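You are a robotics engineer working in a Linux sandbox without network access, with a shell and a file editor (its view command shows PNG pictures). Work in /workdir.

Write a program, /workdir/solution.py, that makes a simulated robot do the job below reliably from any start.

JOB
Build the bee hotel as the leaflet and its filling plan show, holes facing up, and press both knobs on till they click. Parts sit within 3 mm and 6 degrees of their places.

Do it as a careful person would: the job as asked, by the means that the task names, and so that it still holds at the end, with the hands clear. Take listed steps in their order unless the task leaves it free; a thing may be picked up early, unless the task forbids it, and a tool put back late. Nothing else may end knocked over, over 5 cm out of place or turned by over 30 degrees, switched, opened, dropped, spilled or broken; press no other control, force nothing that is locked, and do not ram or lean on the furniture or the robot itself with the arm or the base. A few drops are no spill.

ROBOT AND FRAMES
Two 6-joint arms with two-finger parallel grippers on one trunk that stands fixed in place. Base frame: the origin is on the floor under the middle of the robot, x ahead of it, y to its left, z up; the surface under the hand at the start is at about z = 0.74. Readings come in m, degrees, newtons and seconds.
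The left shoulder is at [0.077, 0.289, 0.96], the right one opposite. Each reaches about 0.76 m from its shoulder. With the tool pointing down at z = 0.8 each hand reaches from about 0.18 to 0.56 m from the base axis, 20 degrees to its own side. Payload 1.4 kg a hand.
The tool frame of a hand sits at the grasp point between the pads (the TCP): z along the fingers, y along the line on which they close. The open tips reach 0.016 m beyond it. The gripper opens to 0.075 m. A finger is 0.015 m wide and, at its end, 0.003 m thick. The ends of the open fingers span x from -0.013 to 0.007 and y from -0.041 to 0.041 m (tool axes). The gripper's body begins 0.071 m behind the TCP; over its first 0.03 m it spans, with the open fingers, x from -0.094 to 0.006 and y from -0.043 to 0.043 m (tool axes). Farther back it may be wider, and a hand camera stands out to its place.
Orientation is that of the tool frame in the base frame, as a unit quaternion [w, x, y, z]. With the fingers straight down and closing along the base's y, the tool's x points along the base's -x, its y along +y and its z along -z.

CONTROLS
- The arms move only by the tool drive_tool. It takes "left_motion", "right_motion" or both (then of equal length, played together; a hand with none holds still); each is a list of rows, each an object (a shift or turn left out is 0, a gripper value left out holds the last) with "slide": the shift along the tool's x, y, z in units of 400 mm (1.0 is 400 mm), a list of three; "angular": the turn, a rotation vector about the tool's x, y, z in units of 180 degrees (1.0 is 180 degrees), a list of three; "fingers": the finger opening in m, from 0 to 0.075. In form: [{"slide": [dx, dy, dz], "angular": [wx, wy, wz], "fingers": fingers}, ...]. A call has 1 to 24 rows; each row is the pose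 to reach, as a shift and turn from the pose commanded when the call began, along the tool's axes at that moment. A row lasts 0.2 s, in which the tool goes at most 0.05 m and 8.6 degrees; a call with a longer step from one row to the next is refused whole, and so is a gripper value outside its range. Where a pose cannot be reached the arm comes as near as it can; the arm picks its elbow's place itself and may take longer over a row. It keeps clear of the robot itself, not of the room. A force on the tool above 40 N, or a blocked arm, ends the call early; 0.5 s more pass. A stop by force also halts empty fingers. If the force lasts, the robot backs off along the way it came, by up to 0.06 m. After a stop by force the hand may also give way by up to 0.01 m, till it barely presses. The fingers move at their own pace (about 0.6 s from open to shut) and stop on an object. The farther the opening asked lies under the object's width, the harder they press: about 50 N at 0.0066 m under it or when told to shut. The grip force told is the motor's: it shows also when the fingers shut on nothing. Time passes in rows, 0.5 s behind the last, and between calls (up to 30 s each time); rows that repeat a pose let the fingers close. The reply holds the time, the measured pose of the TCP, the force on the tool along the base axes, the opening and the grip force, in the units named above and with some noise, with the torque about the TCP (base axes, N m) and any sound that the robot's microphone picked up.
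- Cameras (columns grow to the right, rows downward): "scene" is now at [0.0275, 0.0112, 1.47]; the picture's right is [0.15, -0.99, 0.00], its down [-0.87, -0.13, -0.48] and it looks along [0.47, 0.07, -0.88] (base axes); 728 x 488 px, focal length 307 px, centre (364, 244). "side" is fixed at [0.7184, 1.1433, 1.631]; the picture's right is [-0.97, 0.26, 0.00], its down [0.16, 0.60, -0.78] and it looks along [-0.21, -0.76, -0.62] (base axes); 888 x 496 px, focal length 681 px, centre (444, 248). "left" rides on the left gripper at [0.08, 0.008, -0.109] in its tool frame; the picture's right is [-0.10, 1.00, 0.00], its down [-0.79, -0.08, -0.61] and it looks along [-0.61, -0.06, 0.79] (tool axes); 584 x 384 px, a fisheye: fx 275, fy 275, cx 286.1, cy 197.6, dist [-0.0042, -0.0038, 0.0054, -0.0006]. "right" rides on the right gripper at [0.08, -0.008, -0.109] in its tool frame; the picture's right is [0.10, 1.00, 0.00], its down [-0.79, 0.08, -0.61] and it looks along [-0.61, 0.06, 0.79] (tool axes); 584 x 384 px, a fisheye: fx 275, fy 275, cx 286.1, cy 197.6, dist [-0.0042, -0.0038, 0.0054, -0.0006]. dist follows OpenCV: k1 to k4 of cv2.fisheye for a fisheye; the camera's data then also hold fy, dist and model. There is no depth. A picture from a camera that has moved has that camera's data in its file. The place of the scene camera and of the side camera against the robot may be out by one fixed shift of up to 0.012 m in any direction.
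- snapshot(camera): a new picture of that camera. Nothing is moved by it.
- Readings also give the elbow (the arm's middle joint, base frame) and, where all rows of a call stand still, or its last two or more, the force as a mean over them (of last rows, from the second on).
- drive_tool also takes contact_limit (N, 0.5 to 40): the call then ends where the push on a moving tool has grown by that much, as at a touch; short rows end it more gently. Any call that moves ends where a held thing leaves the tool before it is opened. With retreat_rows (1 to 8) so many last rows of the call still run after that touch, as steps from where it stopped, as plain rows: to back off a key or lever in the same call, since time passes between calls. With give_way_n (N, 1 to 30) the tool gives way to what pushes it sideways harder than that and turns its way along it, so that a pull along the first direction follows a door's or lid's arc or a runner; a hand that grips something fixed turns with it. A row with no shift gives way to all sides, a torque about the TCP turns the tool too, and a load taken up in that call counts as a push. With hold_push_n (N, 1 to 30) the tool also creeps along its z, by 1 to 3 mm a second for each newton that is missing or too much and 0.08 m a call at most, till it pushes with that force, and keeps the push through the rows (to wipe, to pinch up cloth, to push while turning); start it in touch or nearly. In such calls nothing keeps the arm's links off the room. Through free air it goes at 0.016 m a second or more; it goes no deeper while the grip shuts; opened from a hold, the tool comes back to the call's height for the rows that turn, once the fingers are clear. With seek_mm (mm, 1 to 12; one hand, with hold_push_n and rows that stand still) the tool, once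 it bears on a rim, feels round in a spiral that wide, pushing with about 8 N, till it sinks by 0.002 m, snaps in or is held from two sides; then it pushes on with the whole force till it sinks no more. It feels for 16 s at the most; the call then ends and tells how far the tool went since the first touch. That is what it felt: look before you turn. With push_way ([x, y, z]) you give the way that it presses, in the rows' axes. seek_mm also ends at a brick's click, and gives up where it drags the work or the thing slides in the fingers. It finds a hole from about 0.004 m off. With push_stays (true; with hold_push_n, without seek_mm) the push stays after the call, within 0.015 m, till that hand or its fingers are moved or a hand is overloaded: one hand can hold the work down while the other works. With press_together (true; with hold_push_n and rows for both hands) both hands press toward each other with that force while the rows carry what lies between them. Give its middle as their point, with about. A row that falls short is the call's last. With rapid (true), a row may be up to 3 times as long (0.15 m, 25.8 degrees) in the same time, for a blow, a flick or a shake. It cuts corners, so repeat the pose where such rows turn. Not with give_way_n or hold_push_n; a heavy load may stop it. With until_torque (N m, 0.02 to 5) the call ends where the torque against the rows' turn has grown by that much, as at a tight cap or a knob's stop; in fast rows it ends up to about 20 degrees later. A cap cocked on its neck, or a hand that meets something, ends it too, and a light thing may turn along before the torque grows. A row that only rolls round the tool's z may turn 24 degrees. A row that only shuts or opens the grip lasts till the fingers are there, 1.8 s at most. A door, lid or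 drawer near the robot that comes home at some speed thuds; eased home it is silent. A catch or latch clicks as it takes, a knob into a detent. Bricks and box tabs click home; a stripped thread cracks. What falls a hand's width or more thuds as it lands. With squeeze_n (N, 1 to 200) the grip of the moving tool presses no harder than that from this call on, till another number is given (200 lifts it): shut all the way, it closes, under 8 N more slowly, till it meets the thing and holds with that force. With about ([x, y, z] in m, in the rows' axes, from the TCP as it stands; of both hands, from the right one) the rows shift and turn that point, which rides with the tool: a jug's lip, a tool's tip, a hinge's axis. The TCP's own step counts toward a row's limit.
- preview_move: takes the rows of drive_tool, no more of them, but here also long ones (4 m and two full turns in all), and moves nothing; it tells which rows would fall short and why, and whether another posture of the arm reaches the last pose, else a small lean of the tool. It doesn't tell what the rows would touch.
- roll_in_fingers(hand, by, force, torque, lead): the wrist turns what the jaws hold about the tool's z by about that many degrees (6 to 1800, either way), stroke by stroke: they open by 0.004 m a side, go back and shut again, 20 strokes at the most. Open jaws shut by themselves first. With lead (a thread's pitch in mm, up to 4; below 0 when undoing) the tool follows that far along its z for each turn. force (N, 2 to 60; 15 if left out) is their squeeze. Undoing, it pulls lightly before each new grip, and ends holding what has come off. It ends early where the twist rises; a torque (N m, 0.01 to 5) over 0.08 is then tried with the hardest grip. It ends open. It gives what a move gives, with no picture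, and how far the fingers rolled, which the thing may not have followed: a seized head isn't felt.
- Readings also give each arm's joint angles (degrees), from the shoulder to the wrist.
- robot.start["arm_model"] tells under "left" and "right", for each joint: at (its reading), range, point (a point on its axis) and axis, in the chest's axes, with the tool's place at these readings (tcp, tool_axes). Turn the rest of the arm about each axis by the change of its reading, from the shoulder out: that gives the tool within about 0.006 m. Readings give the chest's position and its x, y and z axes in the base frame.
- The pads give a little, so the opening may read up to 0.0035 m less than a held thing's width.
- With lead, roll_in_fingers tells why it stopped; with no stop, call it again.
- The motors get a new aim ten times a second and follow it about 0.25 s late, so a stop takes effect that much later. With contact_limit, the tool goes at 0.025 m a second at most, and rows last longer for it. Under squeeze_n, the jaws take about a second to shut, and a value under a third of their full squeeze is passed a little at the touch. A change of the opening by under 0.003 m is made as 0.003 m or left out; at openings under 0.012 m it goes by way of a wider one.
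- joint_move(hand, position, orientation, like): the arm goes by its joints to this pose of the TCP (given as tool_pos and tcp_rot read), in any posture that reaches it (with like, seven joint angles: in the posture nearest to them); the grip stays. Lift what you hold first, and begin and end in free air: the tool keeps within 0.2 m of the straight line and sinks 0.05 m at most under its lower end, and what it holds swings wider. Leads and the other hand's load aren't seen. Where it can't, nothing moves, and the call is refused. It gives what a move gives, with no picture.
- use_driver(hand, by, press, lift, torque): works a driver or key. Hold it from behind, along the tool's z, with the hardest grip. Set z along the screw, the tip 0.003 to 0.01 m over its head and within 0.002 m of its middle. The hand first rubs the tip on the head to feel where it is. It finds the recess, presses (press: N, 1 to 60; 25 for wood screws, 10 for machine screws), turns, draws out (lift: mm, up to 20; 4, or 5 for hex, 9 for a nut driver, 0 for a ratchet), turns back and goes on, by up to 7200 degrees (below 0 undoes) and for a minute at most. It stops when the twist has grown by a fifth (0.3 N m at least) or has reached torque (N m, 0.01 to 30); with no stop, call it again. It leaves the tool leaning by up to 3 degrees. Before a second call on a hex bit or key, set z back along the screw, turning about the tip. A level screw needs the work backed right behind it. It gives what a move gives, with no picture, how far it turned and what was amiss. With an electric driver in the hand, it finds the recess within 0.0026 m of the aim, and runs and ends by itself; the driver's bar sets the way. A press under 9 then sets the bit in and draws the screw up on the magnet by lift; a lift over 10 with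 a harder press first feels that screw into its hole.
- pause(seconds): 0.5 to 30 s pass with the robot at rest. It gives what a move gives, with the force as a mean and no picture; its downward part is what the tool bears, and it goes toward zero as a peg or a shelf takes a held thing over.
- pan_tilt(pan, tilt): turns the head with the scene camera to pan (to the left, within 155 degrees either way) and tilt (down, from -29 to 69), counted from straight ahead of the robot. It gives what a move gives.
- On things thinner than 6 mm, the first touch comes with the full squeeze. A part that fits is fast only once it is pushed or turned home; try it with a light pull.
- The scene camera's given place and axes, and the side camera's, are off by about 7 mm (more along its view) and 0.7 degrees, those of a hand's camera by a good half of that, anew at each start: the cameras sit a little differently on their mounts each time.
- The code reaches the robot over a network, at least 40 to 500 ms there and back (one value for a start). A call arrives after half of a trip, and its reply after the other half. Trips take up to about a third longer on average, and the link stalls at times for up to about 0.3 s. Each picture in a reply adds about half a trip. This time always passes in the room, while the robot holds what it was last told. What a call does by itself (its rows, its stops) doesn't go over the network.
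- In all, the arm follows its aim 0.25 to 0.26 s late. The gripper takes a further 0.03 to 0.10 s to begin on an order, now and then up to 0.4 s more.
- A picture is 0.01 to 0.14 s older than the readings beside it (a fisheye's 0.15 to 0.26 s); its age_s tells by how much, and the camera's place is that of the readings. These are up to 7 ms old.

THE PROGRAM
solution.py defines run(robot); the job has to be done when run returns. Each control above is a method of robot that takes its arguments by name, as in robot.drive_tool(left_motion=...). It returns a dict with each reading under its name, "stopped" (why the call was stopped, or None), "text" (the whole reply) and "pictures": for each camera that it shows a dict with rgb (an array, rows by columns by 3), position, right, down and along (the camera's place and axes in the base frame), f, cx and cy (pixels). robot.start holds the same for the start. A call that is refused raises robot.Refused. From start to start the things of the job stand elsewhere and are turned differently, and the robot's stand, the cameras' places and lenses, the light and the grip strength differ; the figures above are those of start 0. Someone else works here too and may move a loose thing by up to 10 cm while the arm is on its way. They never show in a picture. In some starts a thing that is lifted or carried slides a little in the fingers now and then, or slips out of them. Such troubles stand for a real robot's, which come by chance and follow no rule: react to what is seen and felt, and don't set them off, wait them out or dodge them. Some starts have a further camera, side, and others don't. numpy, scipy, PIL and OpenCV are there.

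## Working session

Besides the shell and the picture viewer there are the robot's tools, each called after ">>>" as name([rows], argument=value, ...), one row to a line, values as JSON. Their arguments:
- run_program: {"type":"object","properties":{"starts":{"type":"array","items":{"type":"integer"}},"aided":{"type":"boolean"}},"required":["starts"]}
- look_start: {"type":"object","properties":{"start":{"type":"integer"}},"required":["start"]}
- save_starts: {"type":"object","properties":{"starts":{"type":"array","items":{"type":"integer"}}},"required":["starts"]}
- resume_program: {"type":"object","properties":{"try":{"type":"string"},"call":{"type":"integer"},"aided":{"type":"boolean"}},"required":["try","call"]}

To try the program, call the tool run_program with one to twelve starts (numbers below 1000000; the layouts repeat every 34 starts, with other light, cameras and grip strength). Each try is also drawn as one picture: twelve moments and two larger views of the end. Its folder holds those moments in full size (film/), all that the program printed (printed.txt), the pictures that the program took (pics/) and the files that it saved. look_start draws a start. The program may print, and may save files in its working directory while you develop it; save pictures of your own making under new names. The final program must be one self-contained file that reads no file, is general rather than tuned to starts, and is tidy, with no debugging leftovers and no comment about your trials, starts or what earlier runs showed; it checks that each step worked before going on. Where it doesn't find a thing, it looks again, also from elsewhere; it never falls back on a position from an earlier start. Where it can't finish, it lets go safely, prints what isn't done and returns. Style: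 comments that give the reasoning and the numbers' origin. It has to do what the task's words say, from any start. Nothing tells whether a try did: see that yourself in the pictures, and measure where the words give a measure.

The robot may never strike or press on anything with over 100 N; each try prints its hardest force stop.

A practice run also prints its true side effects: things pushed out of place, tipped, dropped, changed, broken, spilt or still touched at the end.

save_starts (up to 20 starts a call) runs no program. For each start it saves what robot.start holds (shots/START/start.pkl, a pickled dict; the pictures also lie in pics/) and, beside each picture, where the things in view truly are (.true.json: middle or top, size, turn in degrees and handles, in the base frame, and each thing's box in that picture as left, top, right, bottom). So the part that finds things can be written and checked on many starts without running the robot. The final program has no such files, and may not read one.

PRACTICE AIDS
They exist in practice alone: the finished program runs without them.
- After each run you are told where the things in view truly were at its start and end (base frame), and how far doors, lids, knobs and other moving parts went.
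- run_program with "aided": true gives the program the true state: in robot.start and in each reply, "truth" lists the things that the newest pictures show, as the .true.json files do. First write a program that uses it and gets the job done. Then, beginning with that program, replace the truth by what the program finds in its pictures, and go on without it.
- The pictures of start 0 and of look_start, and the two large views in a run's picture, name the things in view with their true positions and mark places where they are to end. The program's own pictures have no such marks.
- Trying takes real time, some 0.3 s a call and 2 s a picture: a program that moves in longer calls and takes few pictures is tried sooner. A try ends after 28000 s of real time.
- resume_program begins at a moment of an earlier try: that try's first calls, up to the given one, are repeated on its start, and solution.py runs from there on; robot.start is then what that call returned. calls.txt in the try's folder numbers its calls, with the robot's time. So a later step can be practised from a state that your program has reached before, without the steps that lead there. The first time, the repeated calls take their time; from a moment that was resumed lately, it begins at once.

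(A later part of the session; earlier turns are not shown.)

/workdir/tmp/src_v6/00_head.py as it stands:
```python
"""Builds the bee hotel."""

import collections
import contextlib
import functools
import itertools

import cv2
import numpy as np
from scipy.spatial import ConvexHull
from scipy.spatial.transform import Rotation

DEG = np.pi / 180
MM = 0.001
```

```bash
cd /workdir && cat src/00_head.py src/10_geometry.py src/20_kin.py src/30_shape.py
```

```text
"""Builds the bee hotel."""

import collections
import functools
import itertools

import cv2
import numpy as np
from scipy.spatial import ConvexHull
from scipy.spatial.transform import Rotation

DEG = np.pi / 180
MM = 0.001


# ---------------------------------------------------------------------------------------------
# Rigid motions.  A pose is a 4 x 4 matrix; a small motion is (shift, rotation vector).
# ---------------------------------------------------------------------------------------------

def unit(v):
    v = np.asarray(v, float)
    return v / (np.linalg.norm(v, axis=-1, keepdims=True) + 1e-12)


def turn(axis, angle):
    """Rotation matrices about axis 0, 1 or 2, for one angle or an array of them."""
    c, s = np.cos(angle), np.sin(angle)
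    i, j = (axis + 1) % 3, (axis + 2) % 3
    R = np.zeros(np.shape(angle) + (3, 3))
    R[..., axis, axis] = 1
    R[..., i, i], R[..., j, j], R[..., i, j], R[..., j, i] = c, c, -s, s
    return R


def pose(p=(0, 0, 0), R=np.eye(3)):
    p, R = np.asarray(p, float), np.asarray(R, float)
    T = np.zeros(np.broadcast_shapes(p.shape[:-1], R.shape[:-2]) + (4, 4))
    T[..., :3, :3], T[..., :3, 3], T[..., 3, 3] = R, p, 1
    return T


def inv(T):
    R = np.swapaxes(T[..., :3, :3], -1, -2)
    return pose(-(R @ T[..., :3, 3:])[..., 0], R)


def put(T, points):
    return np.asarray(points) @ np.swapaxes(T[..., :3, :3], -1, -2) + (
        T[..., None, :3, 3] if T.ndim > 2 else T[:3, 3])


def motion(d):
    return pose(d[..., :3], Rotation.from_rotvec(d[..., 3:]).as_matrix())


def motion_of(T):
    return np.r_[T[:3, 3], Rotation.from_matrix(T[:3, :3]).as_rotvec()]


def blend(A, B, t):
    """The pose a fraction t of the straight way from A to B."""
    w = Rotation.from_matrix(B[:3, :3] @ A[:3, :3].T).as_rotvec()
    return pose(A[:3, 3] + t * (B[:3, 3] - A[:3, 3]), Rotation.from_rotvec(t * w).as_matrix() @ A[:3, :3])


def adjoint(T):
    """Carries a small motion along T's own axes over into the outer frame."""
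    A = np.zeros((6, 6))
    A[:3, :3] = A[3:, 3:] = T[:3, :3]
    A[:3, 3:] = np.cross(T[:3, 3], T[:3, :3].T).T
    return A


def spread(shifts, turns):
    """The covariance for these deviations, in millimetres and degrees."""
    return np.diag(np.r_[np.broadcast_to(shifts, 3) * MM, np.broadcast_to(turns, 3) * DEG] ** 2)


def yaw_of(T):
    return np.arctan2(T[1, 0], T[0, 0])


def wrap(angle, period=2 * np.pi):
    return (angle + period / 2) % period - period / 2


def shifted(T, v):
    return pose(v) @ T


# ---------------------------------------------------------------------------------------------
# Kinematics.  Lengths and ranges are those of robot.start["arm_model"], turned to the posture
# "upper arm up, forearm ahead, fingers down", from which the six angles q are counted here:
# base yaw, three parallel pitches, a sideways swing of the wrist and the hand's roll.
# ---------------------------------------------------------------------------------------------

SIDE = {"left": 1, "right": -1}
DOWN = np.diag([-1.0, 1.0, -1.0])               # the tool's axes with the fingers straight down
SHOULDER_OUT, UPPER_ARM, WRIST_DROP = 0.02, 0.264, 0.074
FOREARM = np.array([0.245, 0.0, 0.06])
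WRIST_TO_TCP = np.array([-0.044, 0.0, -0.1663])
# The elbow is straight at -76 degrees.  It is kept 20 degrees short of that, since the joints' friction
# reads as 40 N on a straighter arm.  The other ranges keep 4 degrees in hand for the lead.
Q_LOW = np.array([-140, -60, -56, -170, -80, -114]) * DEG
Q_HIGH = np.array([140, 110, 75, -5, 80, 114]) * DEG


def arm_base(hand):
    return np.array([0.06, 0.3 * SIDE[hand], 0.96])


def forward(hand, q):
    pitch = np.cumsum(q[..., 1:4], axis=-1)
    reach = (turn(1, pitch[..., 0])[..., 2] * UPPER_ARM + turn(1, pitch[..., 1]) @ FOREARM
             - turn(1, pitch[..., 2])[..., 2] * WRIST_DROP + [SHOULDER_OUT, 0, 0])
    yaw = turn(2, q[..., 0])
    R = yaw @ turn(1, pitch[..., 2]) @ turn(0, q[..., 4]) @ turn(2, q[..., 5])
    return pose(arm_base(hand) + (yaw @ reach[..., None])[..., 0] + R @ WRIST_TO_TCP, R @ DOWN)


def inverse(hand, T, least_bend=0.0):
    """Angles (elbow up) for tool poses T.  A pose too far off is drawn in, at the same height."""
    R = T[..., :3, :3] @ DOWN
    wrist = T[..., :3, 3] - R @ WRIST_TO_TCP - arm_base(hand)
    yaw = np.arctan2(wrist[..., 1], wrist[..., 0])
    M = turn(2, -yaw) @ R
    pitch = np.arctan2(M[..., 0, 2], M[..., 2, 2])
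    out = np.hypot(wrist[..., 0], wrist[..., 1]) - SHOULDER_OUT + WRIST_DROP * np.sin(pitch)
    up = wrist[..., 2] + WRIST_DROP * np.cos(pitch)
    fore = np.linalg.norm(FOREARM)
    longest = UPPER_ARM ** 2 + fore ** 2 + 2 * UPPER_ARM * fore * np.cos(least_bend)
    out = np.minimum(out, np.sqrt(np.maximum(longest - up ** 2, 0)))
    bend = np.arccos(np.clip((out ** 2 + up ** 2 - UPPER_ARM ** 2 - fore ** 2) / (2 * UPPER_ARM * fore), -1, 1))
    shoulder = np.arctan2(out, up) - np.arctan2(fore * np.sin(bend), UPPER_ARM + fore * np.cos(bend))
    elbow = bend - np.arctan2(FOREARM[0], FOREARM[2])
    return np.stack([yaw, shoulder, elbow, pitch - shoulder - elbow,
                     -np.arcsin(np.clip(M[..., 1, 2], -1, 1)), np.arctan2(M[..., 1, 0], M[..., 1, 1])], -1)


def nearest_angles(hand, T):
    """Angles for T where it can be reached; else the hand comes in, or swings forward, as it must."""
    return np.clip(inverse(hand, T, 21 * DEG), Q_LOW, Q_HIGH)


def slack(q):
    """How far the angles are from the nearest end of their ranges; below 0 is out of reach."""
    return np.minimum(q - Q_LOW, Q_HIGH - q).min(-1)


def tool_turned(yaw, pitch):
    """Fingers down, turned by yaw, then swung forward (away from the hand's camera) by pitch."""
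    return turn(2, yaw) @ turn(1, -np.asarray(pitch)) @ DOWN


def joint_motions(hand, q):
    """The small motion of the hand, in the base frame, for a turn of each joint (as columns)."""
    steps = forward(hand, q + 1e-6 * np.eye(6)) @ inv(forward(hand, q))
    return np.vstack([steps[:, :3, 3].T, steps[:, 2, 1], steps[:, 0, 2], steps[:, 1, 0]]) / 1e-6


def levers(hand, q, point):
    """How a point that rides with the hand shifts for a turn of each joint (as columns)."""
    motions = joint_motions(hand, q)
    return motions[:3] + np.cross(motions[3:].T, point).T


# ---------------------------------------------------------------------------------------------
# Shapes.  One description serves to find a thing by its edges, to tell what it hides, and to
# keep the hands off it.  Shapes are written in millimetres and kept in metres.
# ---------------------------------------------------------------------------------------------

UP = np.array([0.0, 0.0, 1.0])
EDGE_STEP = 4 * MM                              # five to eight pixels in a hand's picture


class Solid:
    """A convex body.  Where two solids of the same stuff meet flush, no edge shows."""

    def __init__(self, corners, stuff, sharp=True):
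        self.corners, self.stuff = np.asarray(corners, float) * MM, stuff
        hull = ConvexHull(self.corners)
        self.planes = np.unique(hull.equations.round(7), axis=0)
        self.low, self.high = self.corners.min(0), self.corners.max(0)
        self.edges = []
        for i in range(len(hull.simplices) if sharp else 0):
            for k, j in enumerate(hull.neighbors[i]):
                normals = hull.equations[[i, j], :3]
                if i < j and normals[0] @ normals[1] < 0.99:
                    self.edges.append(line(*self.corners[np.delete(hull.simplices[i], k)] / MM, *normals))

    def gaps(self, points):
        """Distances to the body: true over its faces and top edges, a little short elsewhere."""
        sides = self.planes[abs(self.planes[:, 2]) < 0.99]
        beside = (points @ sides[:, :3].T + sides[:, 3]).max(1)
        above = np.maximum(points[:, 2] - self.high[2], self.low[2] - points[:, 2])
        return np.where((beside > 0) & (above > 0), np.hypot(beside, above), np.maximum(beside, above))


def prism(outline, z0, z1, stuff, sharp=True):
    return Solid([(x, y, z) for x, y in outline for z in (z0, z1)], stuff, sharp)


def box(x0, x1, y0, y1, z0, z1, stuff, sharp=True):
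    return prism([(x0, y0), (x1, y0), (x1, y1), (x0, y1)], z0, z1, stuff, sharp)


def around(count):
    angle = np.arange(count) * 2 * np.pi / count
    return np.c_[np.cos(angle), np.sin(angle), 0 * angle]


def cylinder(radius, z0, z1, stuff, at=(0, 0)):
    return prism(around(12)[:, :2] * radius + at, z0, z1, stuff, sharp=False)


def line(a, b, normal=UP, other=None):
    """Samples of an edge: (point, direction, the normals of the two faces that meet there)."""
    a, b = np.asarray(a, float) * MM, np.asarray(b, float) * MM
    count = max(1, round(np.linalg.norm(b - a) / EDGE_STEP + 0.01))
    points = a + (b - a) * ((np.arange(count) + 0.5) / count)[:, None]
    return np.stack(np.broadcast_arrays(points, unit(b - a), normal, normal if other is None else other), 1)


def ring(radius, z, at=(0, 0), face=1, rim=False):
    """Samples of a level circle on a top (face 1), a side (0) or a bottom (-1), or on its rim."""
    out = around(max(8, 4 * round(radius / 2.3)))
    normal = UP * face if face else out
    return np.stack(np.broadcast_arrays((out * radius + [*at, z]) * MM, np.cross(UP, out),
                                        normal, out if rim else normal), 1)


def stack_planes(groups):
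    most = max(len(planes) for planes in groups)
    return np.array([np.pad(planes, ((0, most - len(planes)), (0, 0)), "edge") for planes in groups])


def distances(planes, points):
    """How far each point lies outside each solid, by its farthest plane; below 0 is inside."""
    flat = points @ planes[..., :3].reshape(-1, 3).T + planes[..., 3].ravel()
    return flat.reshape(points.shape[:-1] + planes.shape[:2]).max(-1)


def hidden(planes, eye, points, margin):
    """Which points are hidden from the eye by the solids, grown by the margin."""
    start = planes[..., :3] @ eye + planes[..., 3] - margin
    rate = ((points - eye) @ planes[..., :3].reshape(-1, 3).T).reshape((len(points),) + start.shape)
    crossing = -start / np.where(rate == 0, 1e-12, rate)
    enter, leave = np.where(rate < 0, crossing, 0).max(2), np.where(rate < 0, 1, crossing).min(2)
    return (np.maximum(enter, 0) < np.minimum(leave, 1)).any(1)


def clearance(bodies, points, radii=0.0):
    """The least gap (up to 30 mm) between the bodies and each set of balls along the last axis."""
    gaps, reach = np.full(points.shape[:-1], 30 * MM) + radii, np.max(radii) + 30 * MM
    for shape, T in bodies:
        corners = put(T, shape.corners)
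        near = ((points > corners.min(0) - reach) & (points < corners.max(0) + reach)).all(-1)
        if near.any():
            local = put(inv(T), points[near])
            gaps[near] = np.min([gaps[near]] + [solid.gaps(local) for solid in shape.bulk], 0)
    return (gaps - radii).min(-1)


class Shape:
    """Solids, marks drawn on them, turned parts given as (centre, profile of radius and z), and
    sheer solids, which hide nothing but must not be hit."""

    def __init__(self, solids, marks=(), turned=(), sheer=()):
        self.solids, self.turned = solids, turned
        self.planes = stack_planes([solid.planes for solid in solids])
        self.bulk = [*solids, *sheer]
        self.corners = np.vstack([solid.corners for solid in self.bulk])
        stuffs = np.array([solid.stuff for solid in solids] + [""])
        edges = list(marks)
        for solid in solids:
            for samples in solid.edges:
                # What fills the three other quarters round an edge tells whether it shows.
                point, _, a, b = np.swapaxes(samples, 0, 1)
                inside = distances(self.planes, point + 0.4 * MM * np.array([a - b, b - a, a + b])) < 0
                one, two, across = stuffs[np.where(inside.any(2), inside.argmax(2), -1)]
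                free = (across == "") & (one != solid.stuff) & (two != solid.stuff)
                joint = (across != "") & (across != solid.stuff) & ((one == "") | (two == ""))
                edges.append(samples[free | joint])
        self.edges = np.concatenate(edges) if edges else np.zeros((0, 4, 3))

    def outline(self, eye):
        """Points and directions of the edges and contours that show from the eye."""
        point, along, a, b = np.swapaxes(self.edges, 0, 1)
        facing = np.maximum((a * unit(eye - point)).sum(1), (b * unit(eye - point)).sum(1))
        faces = facing > 0.27 * (a == b).all(1)         # marks on a face seen at under 16 degrees run together
        points, directions = [point[faces]], [along[faces]]
        for at, profile in self.turned:
            at, profile = np.asarray(at) * MM, np.asarray(profile) * MM
            radius, z = ((profile[1:] + profile[:-1]) / 2).T
            narrowing = -np.divide(*np.diff(profile, axis=0).T)
            dx, dy = eye[:2] - at
            graze = (radius + narrowing * (z - eye[2])) / np.hypot(dx, dy)
            for side in (1, -1):
                angle = np.arctan2(dy, dx) + side * np.arccos(np.clip(graze, -1, 1))
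                out = np.c_[np.cos(angle), np.sin(angle)]
                contour = np.c_[at + out * radius[:, None], z]
                points.append(contour[abs(graze) < 1])
                directions.append(unit(np.cross(np.c_[out, narrowing], contour - eye))[abs(graze) < 1])
        points, directions = np.vstack(points), np.vstack(directions)
        shows = np.linalg.norm(np.cross(directions, unit(points - eye)), axis=1) > 0.2
        shows &= ~hidden(self.planes, eye, points, -0.3 * MM)
        return points[shows], directions[shows]


class Group:
    """Shapes at given poses, seen as one: a holder hardly shows under the parts that it holds."""

    def __init__(self, members):
        self.members = members
        self.planes = stack_planes([planes @ inv(T) for shape, T in members for planes in shape.planes])

    def outline(self, eye):
        outlines = [(shape.outline(put(inv(T), eye)), T) for shape, T in self.members]
        points = np.vstack([put(T, points) for (points, _), T in outlines])
        directions = np.vstack([directions @ T[:3, :3].T for (_, directions), T in outlines])
        shows = ~hidden(self.planes, eye, points, -0.3 * MM)
        return points[shows], directions[shows]
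```

```bash
cd /workdir && cat src/40_view.py src/50_things.py src/55_find.py
```

```text
# ---------------------------------------------------------------------------------------------
# Pictures, and the fitting of a shape's edges to them.  Poses are in the camera's frame here
# (x to the picture's right, y down it, z ahead); their doubts are along the shape's own axes.
# ---------------------------------------------------------------------------------------------

def camera_pose(picture):
    u, _, v = np.linalg.svd(np.array([picture["right"], picture["down"], picture["along"]], float).T)
    return pose(picture["position"], u @ v)


class View:
    def __init__(self, picture, camera=None):
        self.camera = camera
        self.focal = np.float32([picture["f"], picture.get("fy", picture["f"])])
        self.centre = np.float32([picture["cx"], picture["cy"]])
        self.fisheye = np.float32([1, *picture["dist"]])[::-1] if picture.get("model") == "fisheye" else None
        self.image = cv2.GaussianBlur(np.asarray(picture["rgb"], np.float32), (0, 0), 0.7)
        self.usable = np.zeros(self.image.shape[:2], bool)
        self.usable[4:-4, 4:-4] = True
        if self.fisheye is not None:            # its picture ends in black 290 pixels from the centre
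            rows, columns = np.indices(self.usable.shape)
            self.usable &= np.hypot(columns - self.centre[0], rows - self.centre[1]) < 280
        self.fields = {}

    def project(self, points):
        if self.fisheye is None:
            return points[..., :2] / np.maximum(points[..., 2:], 1e-6) * self.focal + self.centre
        off = np.hypot(points[..., 0], points[..., 1]) + 1e-12
        angle = np.arctan2(off, points[..., 2])
        angle = angle * np.polyval(self.fisheye, np.minimum(angle * angle, 2))
        return points[..., :2] * (angle / off)[..., None] * self.focal + self.centre

    def index(self, pixels):
        rows, columns = self.usable.shape
        return (np.clip(pixels[..., 1] + 0.5, 0, rows - 1).astype(int),
                np.clip(pixels[..., 0] + 0.5, 0, columns - 1).astype(int))

    def linearised(self, T, points, directions):
        """Pixels of edge points, the edges' normals, and how the pixels follow a small motion."""
        pixels = self.project(put(T, points))
        rate = np.stack([self.project(put(T, points + step)) - pixels for step in 1e-5 * np.eye(3)], -1) / 1e-5
        along = unit((rate @ directions[..., None])[..., 0])
        return pixels, along @ [[0, 1], [-1, 0]], np.concatenate([rate, np.cross(points[:, None], rate)], 2)

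    def nearest_edges(self, pixels, normals, scatter):
        """Across each sample: how far off the likeliest edge lies, and its contrast."""
        across = np.arange(-2 * scatter - 3, 2 * scatter + 3.1, 0.5)
        along = normals @ [[0, 1], [-1, 0]]
        strip = (pixels[:, None, None] + normals[:, None, None] * across[:, None]
                 + along[:, None, None] * np.arange(-2, 3)[:, None, None]).astype(np.float32)
        colours = cv2.remap(self.image, strip.reshape(len(pixels), -1, 2), None, cv2.INTER_LINEAR)
        colours = colours.reshape(strip.shape[:3] + (3,)).mean(1)
        contrast = np.linalg.norm(colours[:, 2:] - colours[:, :-2], axis=2)
        before, here, after, across = contrast[:, :-2], contrast[:, 1:-1], contrast[:, 2:], across[2:-2]
        appeal = ((here > before) & (here >= after)) * here / (here + 12) * np.exp(-(across / scatter) ** 2 / 4.5)
        best = np.arange(len(pixels)), appeal.argmax(1)
        bend = np.minimum(before - 2 * here + after, -1e-6)[best]
        offset = across[best[1]] + np.clip(0.25 * (before - after)[best] / bend, -0.25, 0.25)
        return offset, here[best] * (appeal[best] > 0)

    def edge_field(self, blur):
        """For eight directions, how much more edge there is near each pixel than around it."""
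        if not self.fields:
            image = cv2.GaussianBlur(self.image, (0, 0), 0.8)
            gx, gy = cv2.Sobel(image, cv2.CV_32F, 1, 0) / 8, cv2.Sobel(image, cv2.CV_32F, 0, 1) / 8
            xx, xy, yy = (gx * gx).sum(2), (gx * gy).sum(2), (gy * gy).sum(2)
            strength, angle = np.sqrt(xx + yy), np.arctan2(2 * xy, xx - yy) / 2
            self.fields[0] = [strength / (strength + 5) * np.cos(angle - np.float32(k * np.pi / 8)) ** 8
                              for k in range(8)]
        if blur not in self.fields:
            self.fields[blur] = self.usable * np.array([
                cv2.GaussianBlur(field, (0, 0), blur) - cv2.blur(field, (6 * blur + 13,) * 2)
                for field in self.fields[0]])
        return self.fields[blur]

    def shows(self, T, points, screens):
        """Which points of a thing at T lie in the picture and behind none of the screens."""
        shows = self.usable[self.index(self.project(put(T, points)))]
        for screen, place, margin in screens:
            back = inv(place)
            shows[shows] = ~hidden(screen.planes, back[:3, 3], put(back @ T, points[shows]), margin)
        return shows

    def showing(self, shape, T, screens):
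        points, directions = shape.outline(inv(T)[:3, 3])
        shows = self.shows(T, points, screens)
        return points[shows], directions[shows]


FEWEST_SAMPLES = 12


def search(view, shape, T, doubt, screens):
    """The pose near T (doubt is its covariance) at which the outline lies best on edges."""
    points, directions = view.showing(shape, T, screens)
    if len(points) < FEWEST_SAMPLES:
        return T
    every = 1 + len(points) // 250
    points = points[::every]
    _, normals, rate = view.linearised(T, points, directions[::every])
    way = np.round(np.arctan2(normals[:, 1], normals[:, 0]) / (np.pi / 8)).astype(int) % 8
    root = np.linalg.cholesky(doubt)
    sway = (rate @ root).reshape(-1, 6)
    size, axes = np.linalg.eigh(sway.T @ sway / len(points))
    size, root = np.sqrt(np.maximum(size, 1e-9)), root @ axes      # pixels for each deviation
    if size.max() < 1.5:
        return T
    random = np.random.default_rng(0)
    tries = random.normal(size=(3000, 6)) * np.where(size > 3, 1.2, 0.3)
    for blur in (5, 3, 2, 1)[0 if size.max() > 8 else 1:]:
        rows, columns = view.index(view.project(put(T @ motion(tries @ root.T), points).astype(np.float32)))
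        score = view.edge_field(blur)[way, rows, columns].mean(1) * (1 - 0.01 * (tries ** 2).sum(1))
        best = tries[np.argsort(-score)[:25]]
        steps = random.normal(size=(1000, 6)) * np.minimum(0.6, 0.45 * blur / size)
        tries = np.vstack([best, np.repeat(best, 40, 0) + steps])
    return T @ motion(root @ best[0])


class Fit:
    """A shape's pose in a picture, by robust least squares on its edges and on what was expected.

    weight and pull are the normal equations of the edges alone, about the pose found; match is
    the share of the outline that lies on an edge.
    """

    def __init__(self, view, shape, expected, doubt, screens=()):
        self.pose = search(view, shape, expected, doubt, screens)
        self.weight, self.pull, self.match, self.samples = np.zeros((6, 6)), np.zeros(6), 0.0, 0
        trust = np.linalg.inv(doubt)
        for scatter in (3, 2, 1.5, 1, 1):
            points, directions = view.showing(shape, self.pose, screens)
            self.samples = len(points)
            if self.samples < FEWEST_SAMPLES:
                self.match = 0.0
                return
            self.pixels, normals, rate = view.linearised(self.pose, points, directions)
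            rate = (normals[:, None] @ rate)[:, 0]
            offset, contrast = view.nearest_edges(self.pixels, normals, scatter)
            back, step = motion_of(inv(self.pose) @ expected), np.zeros(6)
            for _ in range(4):
                # Faint edges (the grain is worth about 3 levels) and far ones count for little.
                share = contrast ** 2 / (contrast ** 2 + 36) / (1 + (2 * (offset - rate @ step) / scatter) ** 2) ** 2
                self.weight = rate.T @ (rate * share[:, None])
                step = np.linalg.solve(self.weight + trust, rate.T @ (share * offset) + trust @ back)
            self.pose, offset = self.pose @ motion(step), offset - rate @ step
            self.pull = rate.T @ (share * offset)
            self.on_edge = (abs(offset) < 1) & (contrast > 4)
            self.match = self.on_edge.mean()


# ---------------------------------------------------------------------------------------------
# The kit, measured from pictures of it.  Each thing's origin is in the middle of its underside.
# The house's x points to its roof; a board's or the guard's x runs along it.
# ---------------------------------------------------------------------------------------------

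TABLE = 0.74
FLOOR, RIM, POST_TOP, KNOB_SEAT, PEG_TOP = np.array([8, 68, 105, 117.7, 128.7]) * MM      # above the table
CELL_PITCH, PEG_OUT = 58 * MM, 106 * MM


def kind_of(name):
    return name.split()[0]


def house_shape():
    solids = [box(-95, 95, -95, 95, 0, 8, "wood"), box(-95, -81, -95, 95, 0, 68, "wood"),
              box(81, 95, -95, 95, 0, 68, "wood"), prism([(95, -97), (154, 0), (95, 97)], 0, 64.3, "gable")]
    dome = np.linspace(0.1, 1.5, 8)
    peg = [(4, z) for z in np.linspace(105, 126, 6)] + list(zip(2 + 2 * np.cos(dome), 126.7 + 2 * np.sin(dome)))
    for s in (1, -1):
        # A side wall is its outer skin and the three lands between the grooves.
        solids += [box(-95, 95, s * 86.7, s * 95, 0, 68, "wood"), box(-11, 11, s * 95, s * 117, 0, 104.5, "wood")]
        solids += [box(a, b, s * 81, s * 95, 0, 68, "wood") for a, b in ((-95, -35.8), (-22.2, 22.2), (35.8, 95))]
        solids += [prism([(153.8, s * -0.4), (86.9, s * 109.3), (94.2, s * 113.8), (163.7, s * -0.4)], 0, 79.5, "roof"),
                   cylinder(4, 104.5, 128.7, "peg", (0, s * 106))]
    slot = [(107, -2.8, 64.3), (137, -2.8, 64.3), (137, 2.8, 64.3), (107, 2.8, 64.3)]
    return Shape(solids, [line(slot[i - 1], slot[i]) for i in range(4)], [((0, s * 106), peg) for s in (1, -1)])


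def board_shape(half, back, notched, stuff):
    """A divider: its unbroken back lies at the height back, its notches open at the height notched."""
    return Shape([box(-half, half, -6, 6, back, 30, stuff)]
                 + [box(a, b, -6, 6, 30, notched, stuff) for a, b in ((-half, -36.2), (-21.8, 21.8), (36.2, half))])


RACK_SLOTS = {"long 1": -64.5, "long 2": -21.5, "short 1": 21.5, "short 2": 64.5}
IN_RACK = {name: pose([0, y * MM, 6 * MM]) for name, y in RACK_SLOTS.items()}


def rack_shape():
    ends = np.r_[-85, (np.array([*RACK_SLOTS.values()])[:, None] + [-7.3, 7.3]).ravel(), 85]
    return Shape([box(-60, 60, -85, 85, 0, 6, "rack")]
                 + [box(s * 42, s * 58, a, b, 6, 23, "rack") for s in (1, -1) for a, b in ends.reshape(-1, 2)])


def square_filling(holes):
    return Shape([box(-22, 22, -22, 22, 0.5, 85, "filling")], [ring(r, 85, at) for r, at in holes])


def round_filling(radius, marks):
    return Shape([cylinder(21, 0, 85, "filling")], marks, [((0, 0), [(radius, z) for z in np.linspace(0, 85, 20)])])


def knob_shape():
    dome = np.linspace(0, np.pi / 2, 24)
    profile = [(12.1, z) for z in np.linspace(0, 11, 5)] + list(zip(1.6 + 10.6 * np.cos(dome), 13 + 10 * np.sin(dome)))
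    # The rim counts twice, since the dome is lost in the fingers' shade.
    marks = [ring(12, 0, face=-1, rim=True), ring(5.2, 0, face=-1)] * 2
    return Shape([cylinder(10, 0, 18, "knob")], marks, [((0, 0), profile)], sheer=[cylinder(12, 0, 22.5, "knob")])


def guard_shape():
    return Shape([box(-118, 118, -11, 11, 1.5, 12.7, "guard"), box(-34, 34, -7.1, 7.1, 12.7, 28, "guard")],
                 [ring(4.5, 12.7, (s * 106, 0)) for s in (1, -1) for _ in range(3)],
                 sheer=[box(-89, 89, -89, 89, 0, 2, "mesh", sharp=False)])


def card_shape(half):
    """A sheet 297 mm high that leans back by 30 degrees on its stand."""
    face, corners = (-0.87, 0, 0.5), [(0, -half, 0), (0, half, 0), (148, half, 257), (148, -half, 257)]
    return Shape([Solid(corners + [(150, -half, 0), (150, half, 0)], "card", sharp=False)],
                 [line(corners[i - 1], corners[i], face)[::3] for i in range(4)])


SHAPES = {
    "house": house_shape(), "rack": rack_shape(), "guard": guard_shape(), "knob": knob_shape(),
    "long": board_shape(86, 0, 60, "pale"), "short": board_shape(80, 60, 0, "dark"),
    "block": square_filling([(3.5 if i * j else 2.5, (13 * i, 13 * j)) for i in (-1, 0, 1) for j in (-1, 0, 1)]),
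    "clay": square_filling([(4.5, (9.6 * i, 9.6 * j)) for i in (-1, 1) for j in (-1, 1)]),
    "log": round_filling(22.2, [ring(22.2, 0, face=-1, rim=True), ring(19.7, 85), ring(3.5, 85)]),
    "reeds": round_filling(21.6, [ring(21.1, 0, face=-1, rim=True), ring(20, 85, rim=True), ring(2.4, 85)]
                           + [ring(21.7, z, face=0) for z in (18, 23, 62, 67)]),
    "leaflet": card_shape(210), "plan": card_shape(110),
    "robot": Shape([box(-70, 156, -425, 425, 810, 865, "deck", sharp=False)],
                   sheer=[box(0, 1000, -900, 900, 700, 740, "table", sharp=False)]),
}
# The room that the arms keep free round the deck and round their own feet, by preview_move, and
# 3 mm more, since the commands run that far ahead of the hand.
KEPT_CLEAR = Shape([box(-70, 164, -425, 425, 810, 865, "deck", sharp=False)]
                   + [cylinder(76, 865, 1100, "foot", (60, 300 * s)) for s in (1, -1)])

# The hands' cameras on their mounts, as the task gives them; the true mounts are measured.
MOUNT = {hand: camera_pose({"position": [0.08, 0.008 * s, -0.11], "right": [-0.097 * s, 0.995, 0],
                            "down": [-0.787, -0.077 * s, -0.612], "along": [-0.609, -0.06 * s, 0.791]})
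         for hand, s in SIDE.items()}


@functools.lru_cache(None)
def gripper_shape(opening):
    """In the tool's frame: the gripper, and the outlines that its camera sees of the fingers."""
    solids, marks = [box(-100, 8, -48, 48, -130, -67, "hand", sharp=False)], []
    for s in (1, -1):
        def finger(*points):                    # given as x, the distance out from the pad, and z
            return [(x, s * (opening / 2 / MM + out), z) for x, out, z in points]
        solids += [Solid(finger((7, 0, 16), (7, 2.3, 16), (-3, 0, 16), (-3, 2.3, 16), (7, 0, -14), (7, 7.6, -14),
                                (-29, 0, -14), (-29, 7.6, -14)), "hand", sharp=False),
                   Solid(finger((7, 0, -14), (7, 7.6, -14), (-29, 0, -14), (-29, 7.6, -14), (7, 4, -62), (7, 28, -62),
                                (-72, 4, -62), (-72, 22, -62)), "hand", sharp=False)]
        for outline in (finger((7, 2.35, 15), (7, 5.1, 0), (7, 7.6, -14), (7.1, 14.2, -30), (7.1, 20.5, -45)),
                        finger((-4.9, 0, 12), (-18.9, 0.2, -2.5), (-46, 2.1, -32.5)),
                        finger((5.2, 0.6, 16), (5.2, 1, 16), (5.2, 1.3, 16), (5.2, 1.6, 16))):
            marks += [line(a, b, (1, 0, -1)) for a, b in zip(outline, outline[1:])]
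    return Shape(solids), Shape([box(0, 1, 0, 1, -999, -998, "hand", sharp=False)], marks)


# ---------------------------------------------------------------------------------------------
# Finding things by their colours.  Light and colour cast differ, so every colour is taken
# against the table's blue, as the logarithms of red / green, green / blue and green.
# ---------------------------------------------------------------------------------------------

COLOURS = {"table": (0, 0, 0), "wood": (0.43, 0.6, 0.3), "dark": (0.55, 0.58, -0.1), "block": (0.52, 0.71, -0.05),
           "clay": (0.9, 0.45, -0.4), "reeds": (0.35, 0.98, 0), "sawn": (0.27, 0.37, 0.55), "log": (0.32, 0.34, 0),
           "green": (-0.3, 0.42, -0.1), "red": (1.17, 0.26, -0.5), "paper": (0.18, 0.22, 0.6),
           "pale face": (0.39, 0.58, 0.55), "dark face": (0.64, 0.79, -0.45), "bark": (0.36, 0.34, -0.3)}
COLOUR_SCATTER = np.float32([0.09, 0.12, 0.6])              # shade changes the brightness most
WORK_AREA = (0.16, 0.78), (-0.7, 0.7)                       # the table, short of the wall behind it


def patch(xs, ys, zs):
    return np.stack(np.meshgrid(xs, ys, zs), -1).reshape(-1, 3) * MM


def filling_pattern(top, side):
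    """For a filling turned so that its x points away from the camera."""
    beside = np.vstack([patch([0], [-35, 35], [10, 45, 85]), patch([-36], [-12, 0, 12], [0]),
                        patch([36], [-12, 0, 12], [85])])
    return [(top, 0.5, np.vstack([around(8) * 15 * MM, around(4) * 7 * MM]) + UP * 85 * MM),
            (side, 0.5, patch([-13], [-12, 0, 12], [4, 18, 32, 46])), (side, -0.3, beside), ("table", 0.2, beside)]


def on_card(across, up):
    return patch([0], across, up) @ turn(1, 30 * DEG).T


def card_pattern(half):
    return [("paper", 0.5, on_card(np.linspace(8 - half, half - 8, 12), [8])),
            ("paper", 0.5, on_card([6 - half, half - 6], np.linspace(20, 280, 10))),
            ("paper", -0.4, on_card([-14 - half, half + 14], np.linspace(20, 280, 10))),
            ("paper", -0.4, patch([-14], np.linspace(-half, half, 12), [0]))]


def board_pattern(name, y=0, z=0):
    return [("wood" if kind_of(name) == "long" else "dark", 1,
             patch([-76, -60, -46, -12, 0, 12, 46, 60, 76], [y], [z + 59]))]


def rack_pattern(dividers):
    tops = [(colour, 1 / len(dividers), points) for name in dividers
            for colour, _, points in board_pattern(name, RACK_SLOTS[name], 6)]
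    return (tops or [("wood", 1, patch([-48, 48], [-78, -43, 0, 43, 78], [23]))]) + [
        ("table", 0.2, patch([-100, 100], [-64, -21, 21, 64], [65]))]


# A pattern lists (colour, weight, points): where a colour should show, or, below 0, should not.
PATTERNS = {
    "leaflet": card_pattern(210),
    "plan": [("green", 0.3, on_card([-30, 0, 30], [215]))] + [(c, 0.7 * w, at) for c, w, at in card_pattern(110)],
    "house": [("green", 0.5, np.array([(159 - 68 * abs(t), 111 * t, 79) for t in np.linspace(-0.95, 0.95, 14)]) * MM),
              ("wood", 0.5, np.vstack([patch([-88, 88, 105], [-60, -20, 20, 60], [68]),
                                       patch([-60, 0, 60], [-89, 89], [68])]))],
    "long": board_pattern("long") + [("wood", -1, patch([-100, 100], [-4, 4], [59]))],
    "short": board_pattern("short") + [("dark", -1, patch([-94, 94], [-4, 4], [59]))],
    "guard": [("green", 1, patch(np.linspace(-114, 114, 14), [0], [12])),
              ("green", -0.5, np.vstack([patch([-135, 135], [-4, 4], [12]), patch([-90, 90], [-24, 24], [12])]))],
    "clay": filling_pattern("clay", "clay"), "reeds": filling_pattern("reeds", "reeds"),
    "log": filling_pattern("sawn", "log"), "block": filling_pattern("block", "block"),
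    "knob": [("red", 1, patch([-4, 4], [-4, 4], [13])), ("red", -1, around(8) * 24 * MM + UP * 13 * MM)],
}


def table_points(step):
    return patch(*[np.arange(a / MM, b / MM, step) for a, b in WORK_AREA], [TABLE / MM])


def facing_away(points, eye):
    return pose(points, turn(2, np.arctan2(points[..., 1] - eye[1], points[..., 0] - eye[0])))


class Colours:
    """How much each pixel of a view looks like each colour.  Poses are in the base frame."""

    def __init__(self, view, camera, before=None):
        self.view, self.camera = view, camera
        self.changed = None
        if before is not None:                  # an earlier picture; the grain is worth about 3 levels
            exposure = np.median((view.image + 6) / (before.image + 6), (0, 1))
            self.changed = np.linalg.norm(view.image + 6 - exposure * (before.image + 6), axis=2) > 14
        table = self.pixels(table_points(15))
        light = np.log(view.image + 6)                      # the offset tames the grain in the dark
        samples = light[table][view.usable[table]]
        blueness = samples[:, 2] - samples[:, 0]
        light = light - np.median(samples[blueness > np.percentile(blueness, 90) - 0.1], 0)
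        self.shades = light @ np.float32([[1, 0, 0], [-1, 1, 1], [0, -1, 0]]) / COLOUR_SCATTER
        self.claimed = np.zeros(view.usable.shape, np.uint8)
        self.maps = {}

    def pixels(self, points):
        return self.view.index(self.view.project(put(inv(self.camera), points)))

    def map(self, colour):
        if colour not in self.maps:
            off = self.shades - np.float32(COLOURS[colour]) / COLOUR_SCATTER
            self.maps[colour] = np.where(self.view.usable, np.exp(-(off * off).sum(2) / 2), 0.2)
        return self.maps[colour]

    def likeness(self, colour, points):
        """From 0 to 1.  What cannot be seen, or belongs to a thing already found, says little."""
        pixels = self.pixels(points)
        return np.minimum(self.map(colour)[pixels], 1 - 0.65 * self.claimed[pixels])

    def claim(self, shape, T):
        for solid in shape.solids:
            pixels = self.view.project(put(inv(self.camera) @ T, solid.corners))
            cv2.fillConvexPoly(self.claimed, cv2.convexHull(pixels.clip(-2e3, 2e3).round().astype(np.int32)), 1)

    def scores(self, pattern, poses):
        return sum(weight * self.likeness(colour, put(poses, points)).mean(-1) for colour, weight, points in pattern)

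    def best(self, pattern, poses):
        """The likeliest of the poses, best first, and their scores.  The first colour sifts them."""
        colour, _, points = pattern[0]
        first = self.likeness(colour, put(poses, points[::3])).mean(-1)
        poses = poses[np.argsort(-first)[:len(poses) // 12]]
        scores = self.scores(pattern, poses)
        order = np.argsort(-scores)[:1500]
        return poses[order], scores[order]
```

```bash
cd /workdir && cat src/57_fallen.py src/60_map.py
```

```text
# ---------------------------------------------------------------------------------------------
# Finding a part that has fallen.  It may lie any way up and on anything, so poses are drawn at
# random and bettered, by how well they cover the part's colour and lie on edges in several views.
# ---------------------------------------------------------------------------------------------

PART_COLOURS = {"long": ["pale face"], "short": ["dark face", "dark"], "log": ["bark", "sawn"], "guard": ["green"],
                "knob": ["red"]}


def middle_of(name):
    return UP * SHAPES[kind_of(name)].corners[:, 2].max() / 2


def lowest(name, T):
    return put(T, SHAPES[kind_of(name)].corners)[..., 2].min(-1)


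def upside_down(name):
    return pose(2 * middle_of(name), turn(0, np.pi))


def lies_of(name):
    """A part's poses on a level top: upright, on its side, and upside down."""
    T = pose(R=turn(0, np.array([0, 90, 180]) * DEG)) @ pose(-middle_of(name))
    return pose(-lowest(name, T)[:, None] * UP) @ T


@functools.lru_cache(None)
def skin_of(kind):
    """Points spread evenly over a shape's surface, and its normals there."""
    shape, random = SHAPES[kind], np.random.default_rng(0)
    hulls = [ConvexHull(solid.corners) for solid in shape.solids]
    triangles = np.vstack([hull.points[hull.simplices] for hull in hulls])
    areas = np.linalg.norm(np.cross(*np.swapaxes(np.diff(triangles, axis=1), 0, 1)), axis=1)
    chosen = np.searchsorted(np.cumsum(areas), (np.arange(160) + 0.5) / 160 * areas.sum())
    points = (random.dirichlet((1, 1, 1), 160)[:, None] @ triangles[chosen])[:, 0]
    normals = np.vstack([hull.equations[:, :3] for hull in hulls])[chosen]
    bare = distances(shape.planes, points + MM * normals).min(1) > 0
    return points[bare], normals[bare]


class Clues:
    """What one view tells of a fallen part.  Each pixel speaks for it (1) or against it (-1); one
    of a known thing says little, since that thing may hide the part or share its colour."""

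    def __init__(self, colours, name, screens):
        self.view, self.back, self.kind, self.screens = colours.view, inv(colours.camera), kind_of(name), screens
        likeness = np.max([colours.map(colour) for colour in PART_COLOURS.get(self.kind, [self.kind])], 0)
        votes = np.clip(4 * likeness - 1, -1, 1)
        self.new = np.ones(votes.shape, np.float32)         # the worth of an edge: little, if it is a known one
        for shape, T, _ in screens[1:]:
            points, _ = self.view.showing(shape, T, [screen for screen in screens if screen[1] is not T])
            for pixel in self.view.project(put(T, points)).round().astype(int).tolist():
                cv2.circle(self.new, pixel, 2, 0.3, -1)
        if colours.changed is None:
            votes = np.where(colours.claimed, np.clip(votes, -0.25, 0.1), votes)
        else:
            votes = np.where(colours.changed, votes, np.where(colours.claimed, -0.25, np.minimum(votes, 0)))
            self.new = cv2.dilate(colours.changed.astype(np.float32), np.ones((3, 3)))
        self.votes = cv2.GaussianBlur(votes.astype(np.float32), (0, 0), 1)

    def support(self, fit):
        """The share of the whole outline that lies on new edges, less the share that lies on none."""
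        if not fit.match:
            return 0.0
        whole = len(SHAPES[self.kind].outline(inv(fit.pose)[:3, 3])[0])
        return np.where(fit.on_edge, self.new[self.view.index(fit.pixels)], -1).sum() / whole

    def votes_at(self, points):
        return self.votes[self.view.index(self.view.project(put(self.back, points)))]

    def score(self, poses, blur):
        view, T = self.view, (self.back @ poses).astype(np.float32)
        eye = inv(T)[:, None, :3, 3]
        points, normals = skin_of(self.kind)
        shown = 4 * np.maximum((unit(eye - points) * normals).sum(-1), 0)      # a body shows a quarter of its skin
        cover = (shown * self.votes[view.index(view.project(put(T, points)))]).mean(-1)
        edges = SHAPES[self.kind].edges
        points, along, a, b = np.swapaxes(edges[::1 + len(edges) // 100], 0, 1)
        shown = np.maximum(((eye - points) * a).sum(-1), ((eye - points) * b).sum(-1)) > 0
        pixels = view.project(put(T, points))
        du, dv = np.moveaxis(view.project(put(T, points + MM * along)) - pixels, -1, 0)
        way = np.round(np.arctan2(du, -dv) / (np.pi / 8)).astype(int) % 8
        return cover + 3 * (shown * (view.edge_field(blur) * self.new)[(way, *view.index(pixels))]).mean(-1)


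def unlike(name, poses, scores, count):
    """The best few of the poses, leaving out those that are much like a better one."""
    long_way = poses[:, :3, :1] * poses[:, None, :3, 0] * (SYMMETRY[kind_of(name)] == 2)
    marks = np.c_[put(poses, middle_of(name)[None])[:, 0] / (20 * MM), poses[:, :3, 2] / 0.4, long_way.reshape(-1, 9) / 0.4]
    chosen, left = [], np.argsort(-scores)
    while len(left) and len(chosen) < count:
        chosen.append(left[0])
        left = left[np.linalg.norm(marks[left] - marks[left[0]], axis=1) > 1]
    return poses[chosen], scores[chosen]


def nearness(points, last):
    """To where a part was last, from 1 to 0: few things roll farther than 0.15 m."""
    return 1 / (1 + (np.linalg.norm((points - last)[..., :2], axis=-1) / 0.25) ** 4)


def fallen_poses(name, clues, bodies, last, flat, random):
    """The likeliest poses, best first: flat on the table, or else anyhow and anywhere above it."""
    count, middle = 20000, middle_of(name)

    starts = pose(R=turn(2, random.uniform(0, 2 * np.pi, count))) @ random.choice(lies_of(name), count, p=(0.1, 0.8, 0.1))
    heights = TABLE + put(starts, middle[None])[:, 0, 2]
    if not flat:
        tilts = random.normal(size=(2, count)) * [[60 * DEG], [20 * DEG]]
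        starts, heights = starts @ pose(R=turn(0, tilts[0]) @ turn(1, tilts[1])), TABLE + random.uniform(0.01, 0.14, count)
    places = np.repeat(table_points(4), 3, 0)
    places[:, 2] = random.choice(heights, len(places))
    chances = np.maximum(np.mean([clue.votes_at(places) for clue in clues], 0), 0) ** 2 * nearness(places, last) + 1e-9
    middles = random.choice(places, count, p=chances / chances.sum())
    poses = pose(np.c_[middles[:, :2], heights if flat else middles[:, 2]], starts[:, :3, :3]) @ pose(-middle)
    skin = skin_of(kind_of(name))[0][::6]

    def rated(poses, blur):
        sunk = np.maximum(-clearance(bodies, put(poses, skin)) / MM - 2, 0)
        far = 1 - nearness(put(poses, middle[None])[:, 0], last)
        return np.mean([clue.score(poses, blur) for clue in clues], 0) - 0.04 * sunk - 0.4 * far

    poses, _ = unlike(name, poses, np.concatenate([rated(some, 3) for some in np.split(poses, 10)]), 40)
    freedom = np.array([MM, MM, MM, DEG, DEG, DEG]) * (1 - flat * np.array([0, 0, 1, 1, 1, 0]))
    for size in (10, 8, 6, 5, 4, 3, 2, 1.5):
        steps = motion(random.normal(size=(60, 6)) * freedom * size * np.linspace(0, 1, 60)[:, None] ** 0.5)
        about = pose(put(poses, middle[None]))
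        tries = about @ steps @ inv(about) @ poses[:, None]
        scores = rated(tries.reshape(-1, 4, 4), 3 if size > 5 else 2 if size > 2 else 1).reshape(len(poses), -1)
        poses, scores = tries[np.arange(len(poses)), scores.argmax(1)], scores.max(1)
    # Which way up a thing is hardly shows in these scores, so the best are handed on both ways.
    poses, scores = unlike(name, poses, scores, 16)
    return np.vstack([poses, poses[:8] @ upside_down(name)]), np.r_[scores, scores[:8]]


# ---------------------------------------------------------------------------------------------
# The map: where the arms, the cameras and the things truly are.  Every picture ties a camera to
# a thing, so one Kalman filter over all of them both finds the things and calibrates the arms.
# ---------------------------------------------------------------------------------------------

# The joints' zeros are off anew at each start: most at the wrist, which gives the task's
# "2 to 6 degrees" at the fingertips.
ZERO_DOUBT = np.array([0.8, 0.8, 0.8, 1.8, 1.8, 1.8]) * DEG


class Map:
    """A tree of poses.  Its roots are the base frame (None) and the two hands."""

    def __init__(self):
        self.parent, self.local, self.slot = {}, {}, {}
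        self.cov = np.zeros((0, 0))
        self.angles, self.zero = {}, {}
        for hand in SIDE:
            self.angles[hand], self.zero[hand] = np.zeros(6), np.zeros(6)
            self.allot(hand, np.diag(ZERO_DOUBT ** 2))

    def allot(self, name, doubt):
        if name not in self.slot:
            self.slot[name] = slice(len(self.cov), len(self.cov) + 6)
            self.cov = np.pad(self.cov, (0, 6))
        slot = self.slot[name]
        self.cov[slot] = self.cov[:, slot] = 0
        self.cov[slot, slot] = doubt

    def add(self, name, parent, T, doubt):
        """Enters a pose in its parent's frame, forgetting whatever was known of it."""
        self.parent[name], self.local[name] = parent, T
        self.allot(name, doubt)

    def loosen(self, name, doubt):
        self.cov[self.slot[name], self.slot[name]] += doubt

    def arm_moved(self, hand, angles):
        """The gears' play takes a new seat whenever a joint stirs, and flex grows with the way."""
        way = abs(angles - self.angles[hand])
        self.loosen(hand, np.diag((0.08 * DEG) ** 2 * (np.minimum(way / (0.5 * DEG), 1) + way / (25 * DEG))))
        self.angles[hand] = angles

    def pose(self, name):
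        if name is None:
            return np.eye(4)
        if name in SIDE:
            return forward(name, self.angles[name] + self.zero[name])
        return self.pose(self.parent[name]) @ self.local[name]

    def sway(self, name):
        """How the errors of all entries move this one, in the base frame."""
        sway = np.zeros((6, len(self.cov)))
        while name is not None and name not in SIDE:
            sway[:, self.slot[name]] = adjoint(self.pose(name))
            name = self.parent[name]
        if name is not None:
            sway[:, self.slot[name]] = joint_motions(name, self.angles[name] + self.zero[name])
        return sway

    def between(self, origin, name):
        """A pose as seen from the origin, and how the errors move it along its own axes."""
        T = self.pose(name)
        return inv(self.pose(origin)) @ T, adjoint(inv(T)) @ (self.sway(name) - self.sway(origin))

    def expect(self, origin, name):
        T, sway = self.between(origin, name)
        return T, sway @ self.cov @ sway.T

    def expect_at(self, origin, T):
        """The same for a pose that is given in the base frame."""
        sway = adjoint(inv(T)) @ self.sway(origin)
        return inv(self.pose(origin)) @ T, sway @ self.cov @ sway.T

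    def hang(self, name, parent):
        """Gives an entry a new parent, as when it is gripped or let go, without moving it."""
        T, sway = self.between(parent, name)
        change = np.eye(len(self.cov))
        change[self.slot[name]] = sway
        self.parent[name], self.local[name], self.cov = parent, T, change @ self.cov @ change.T

    def learn(self, origin, name, T, weight, pull=np.zeros(6)):
        """Takes in a measure of a pose, as normal equations (weight, pull) about T."""
        expected, sway = self.between(origin, name)
        gain = self.cov @ sway.T @ np.linalg.inv(np.eye(6) + weight @ sway @ self.cov @ sway.T)
        step = gain @ (weight @ motion_of(inv(expected) @ T) + pull)
        self.cov = self.cov - gain @ weight @ sway @ self.cov
        self.cov = (self.cov + self.cov.T) / 2
        for entry, slot in self.slot.items():
            if entry in SIDE:
                self.zero[entry] = self.zero[entry] + step[slot]
            else:
                self.local[entry] = self.local[entry] @ motion(step[slot])
```

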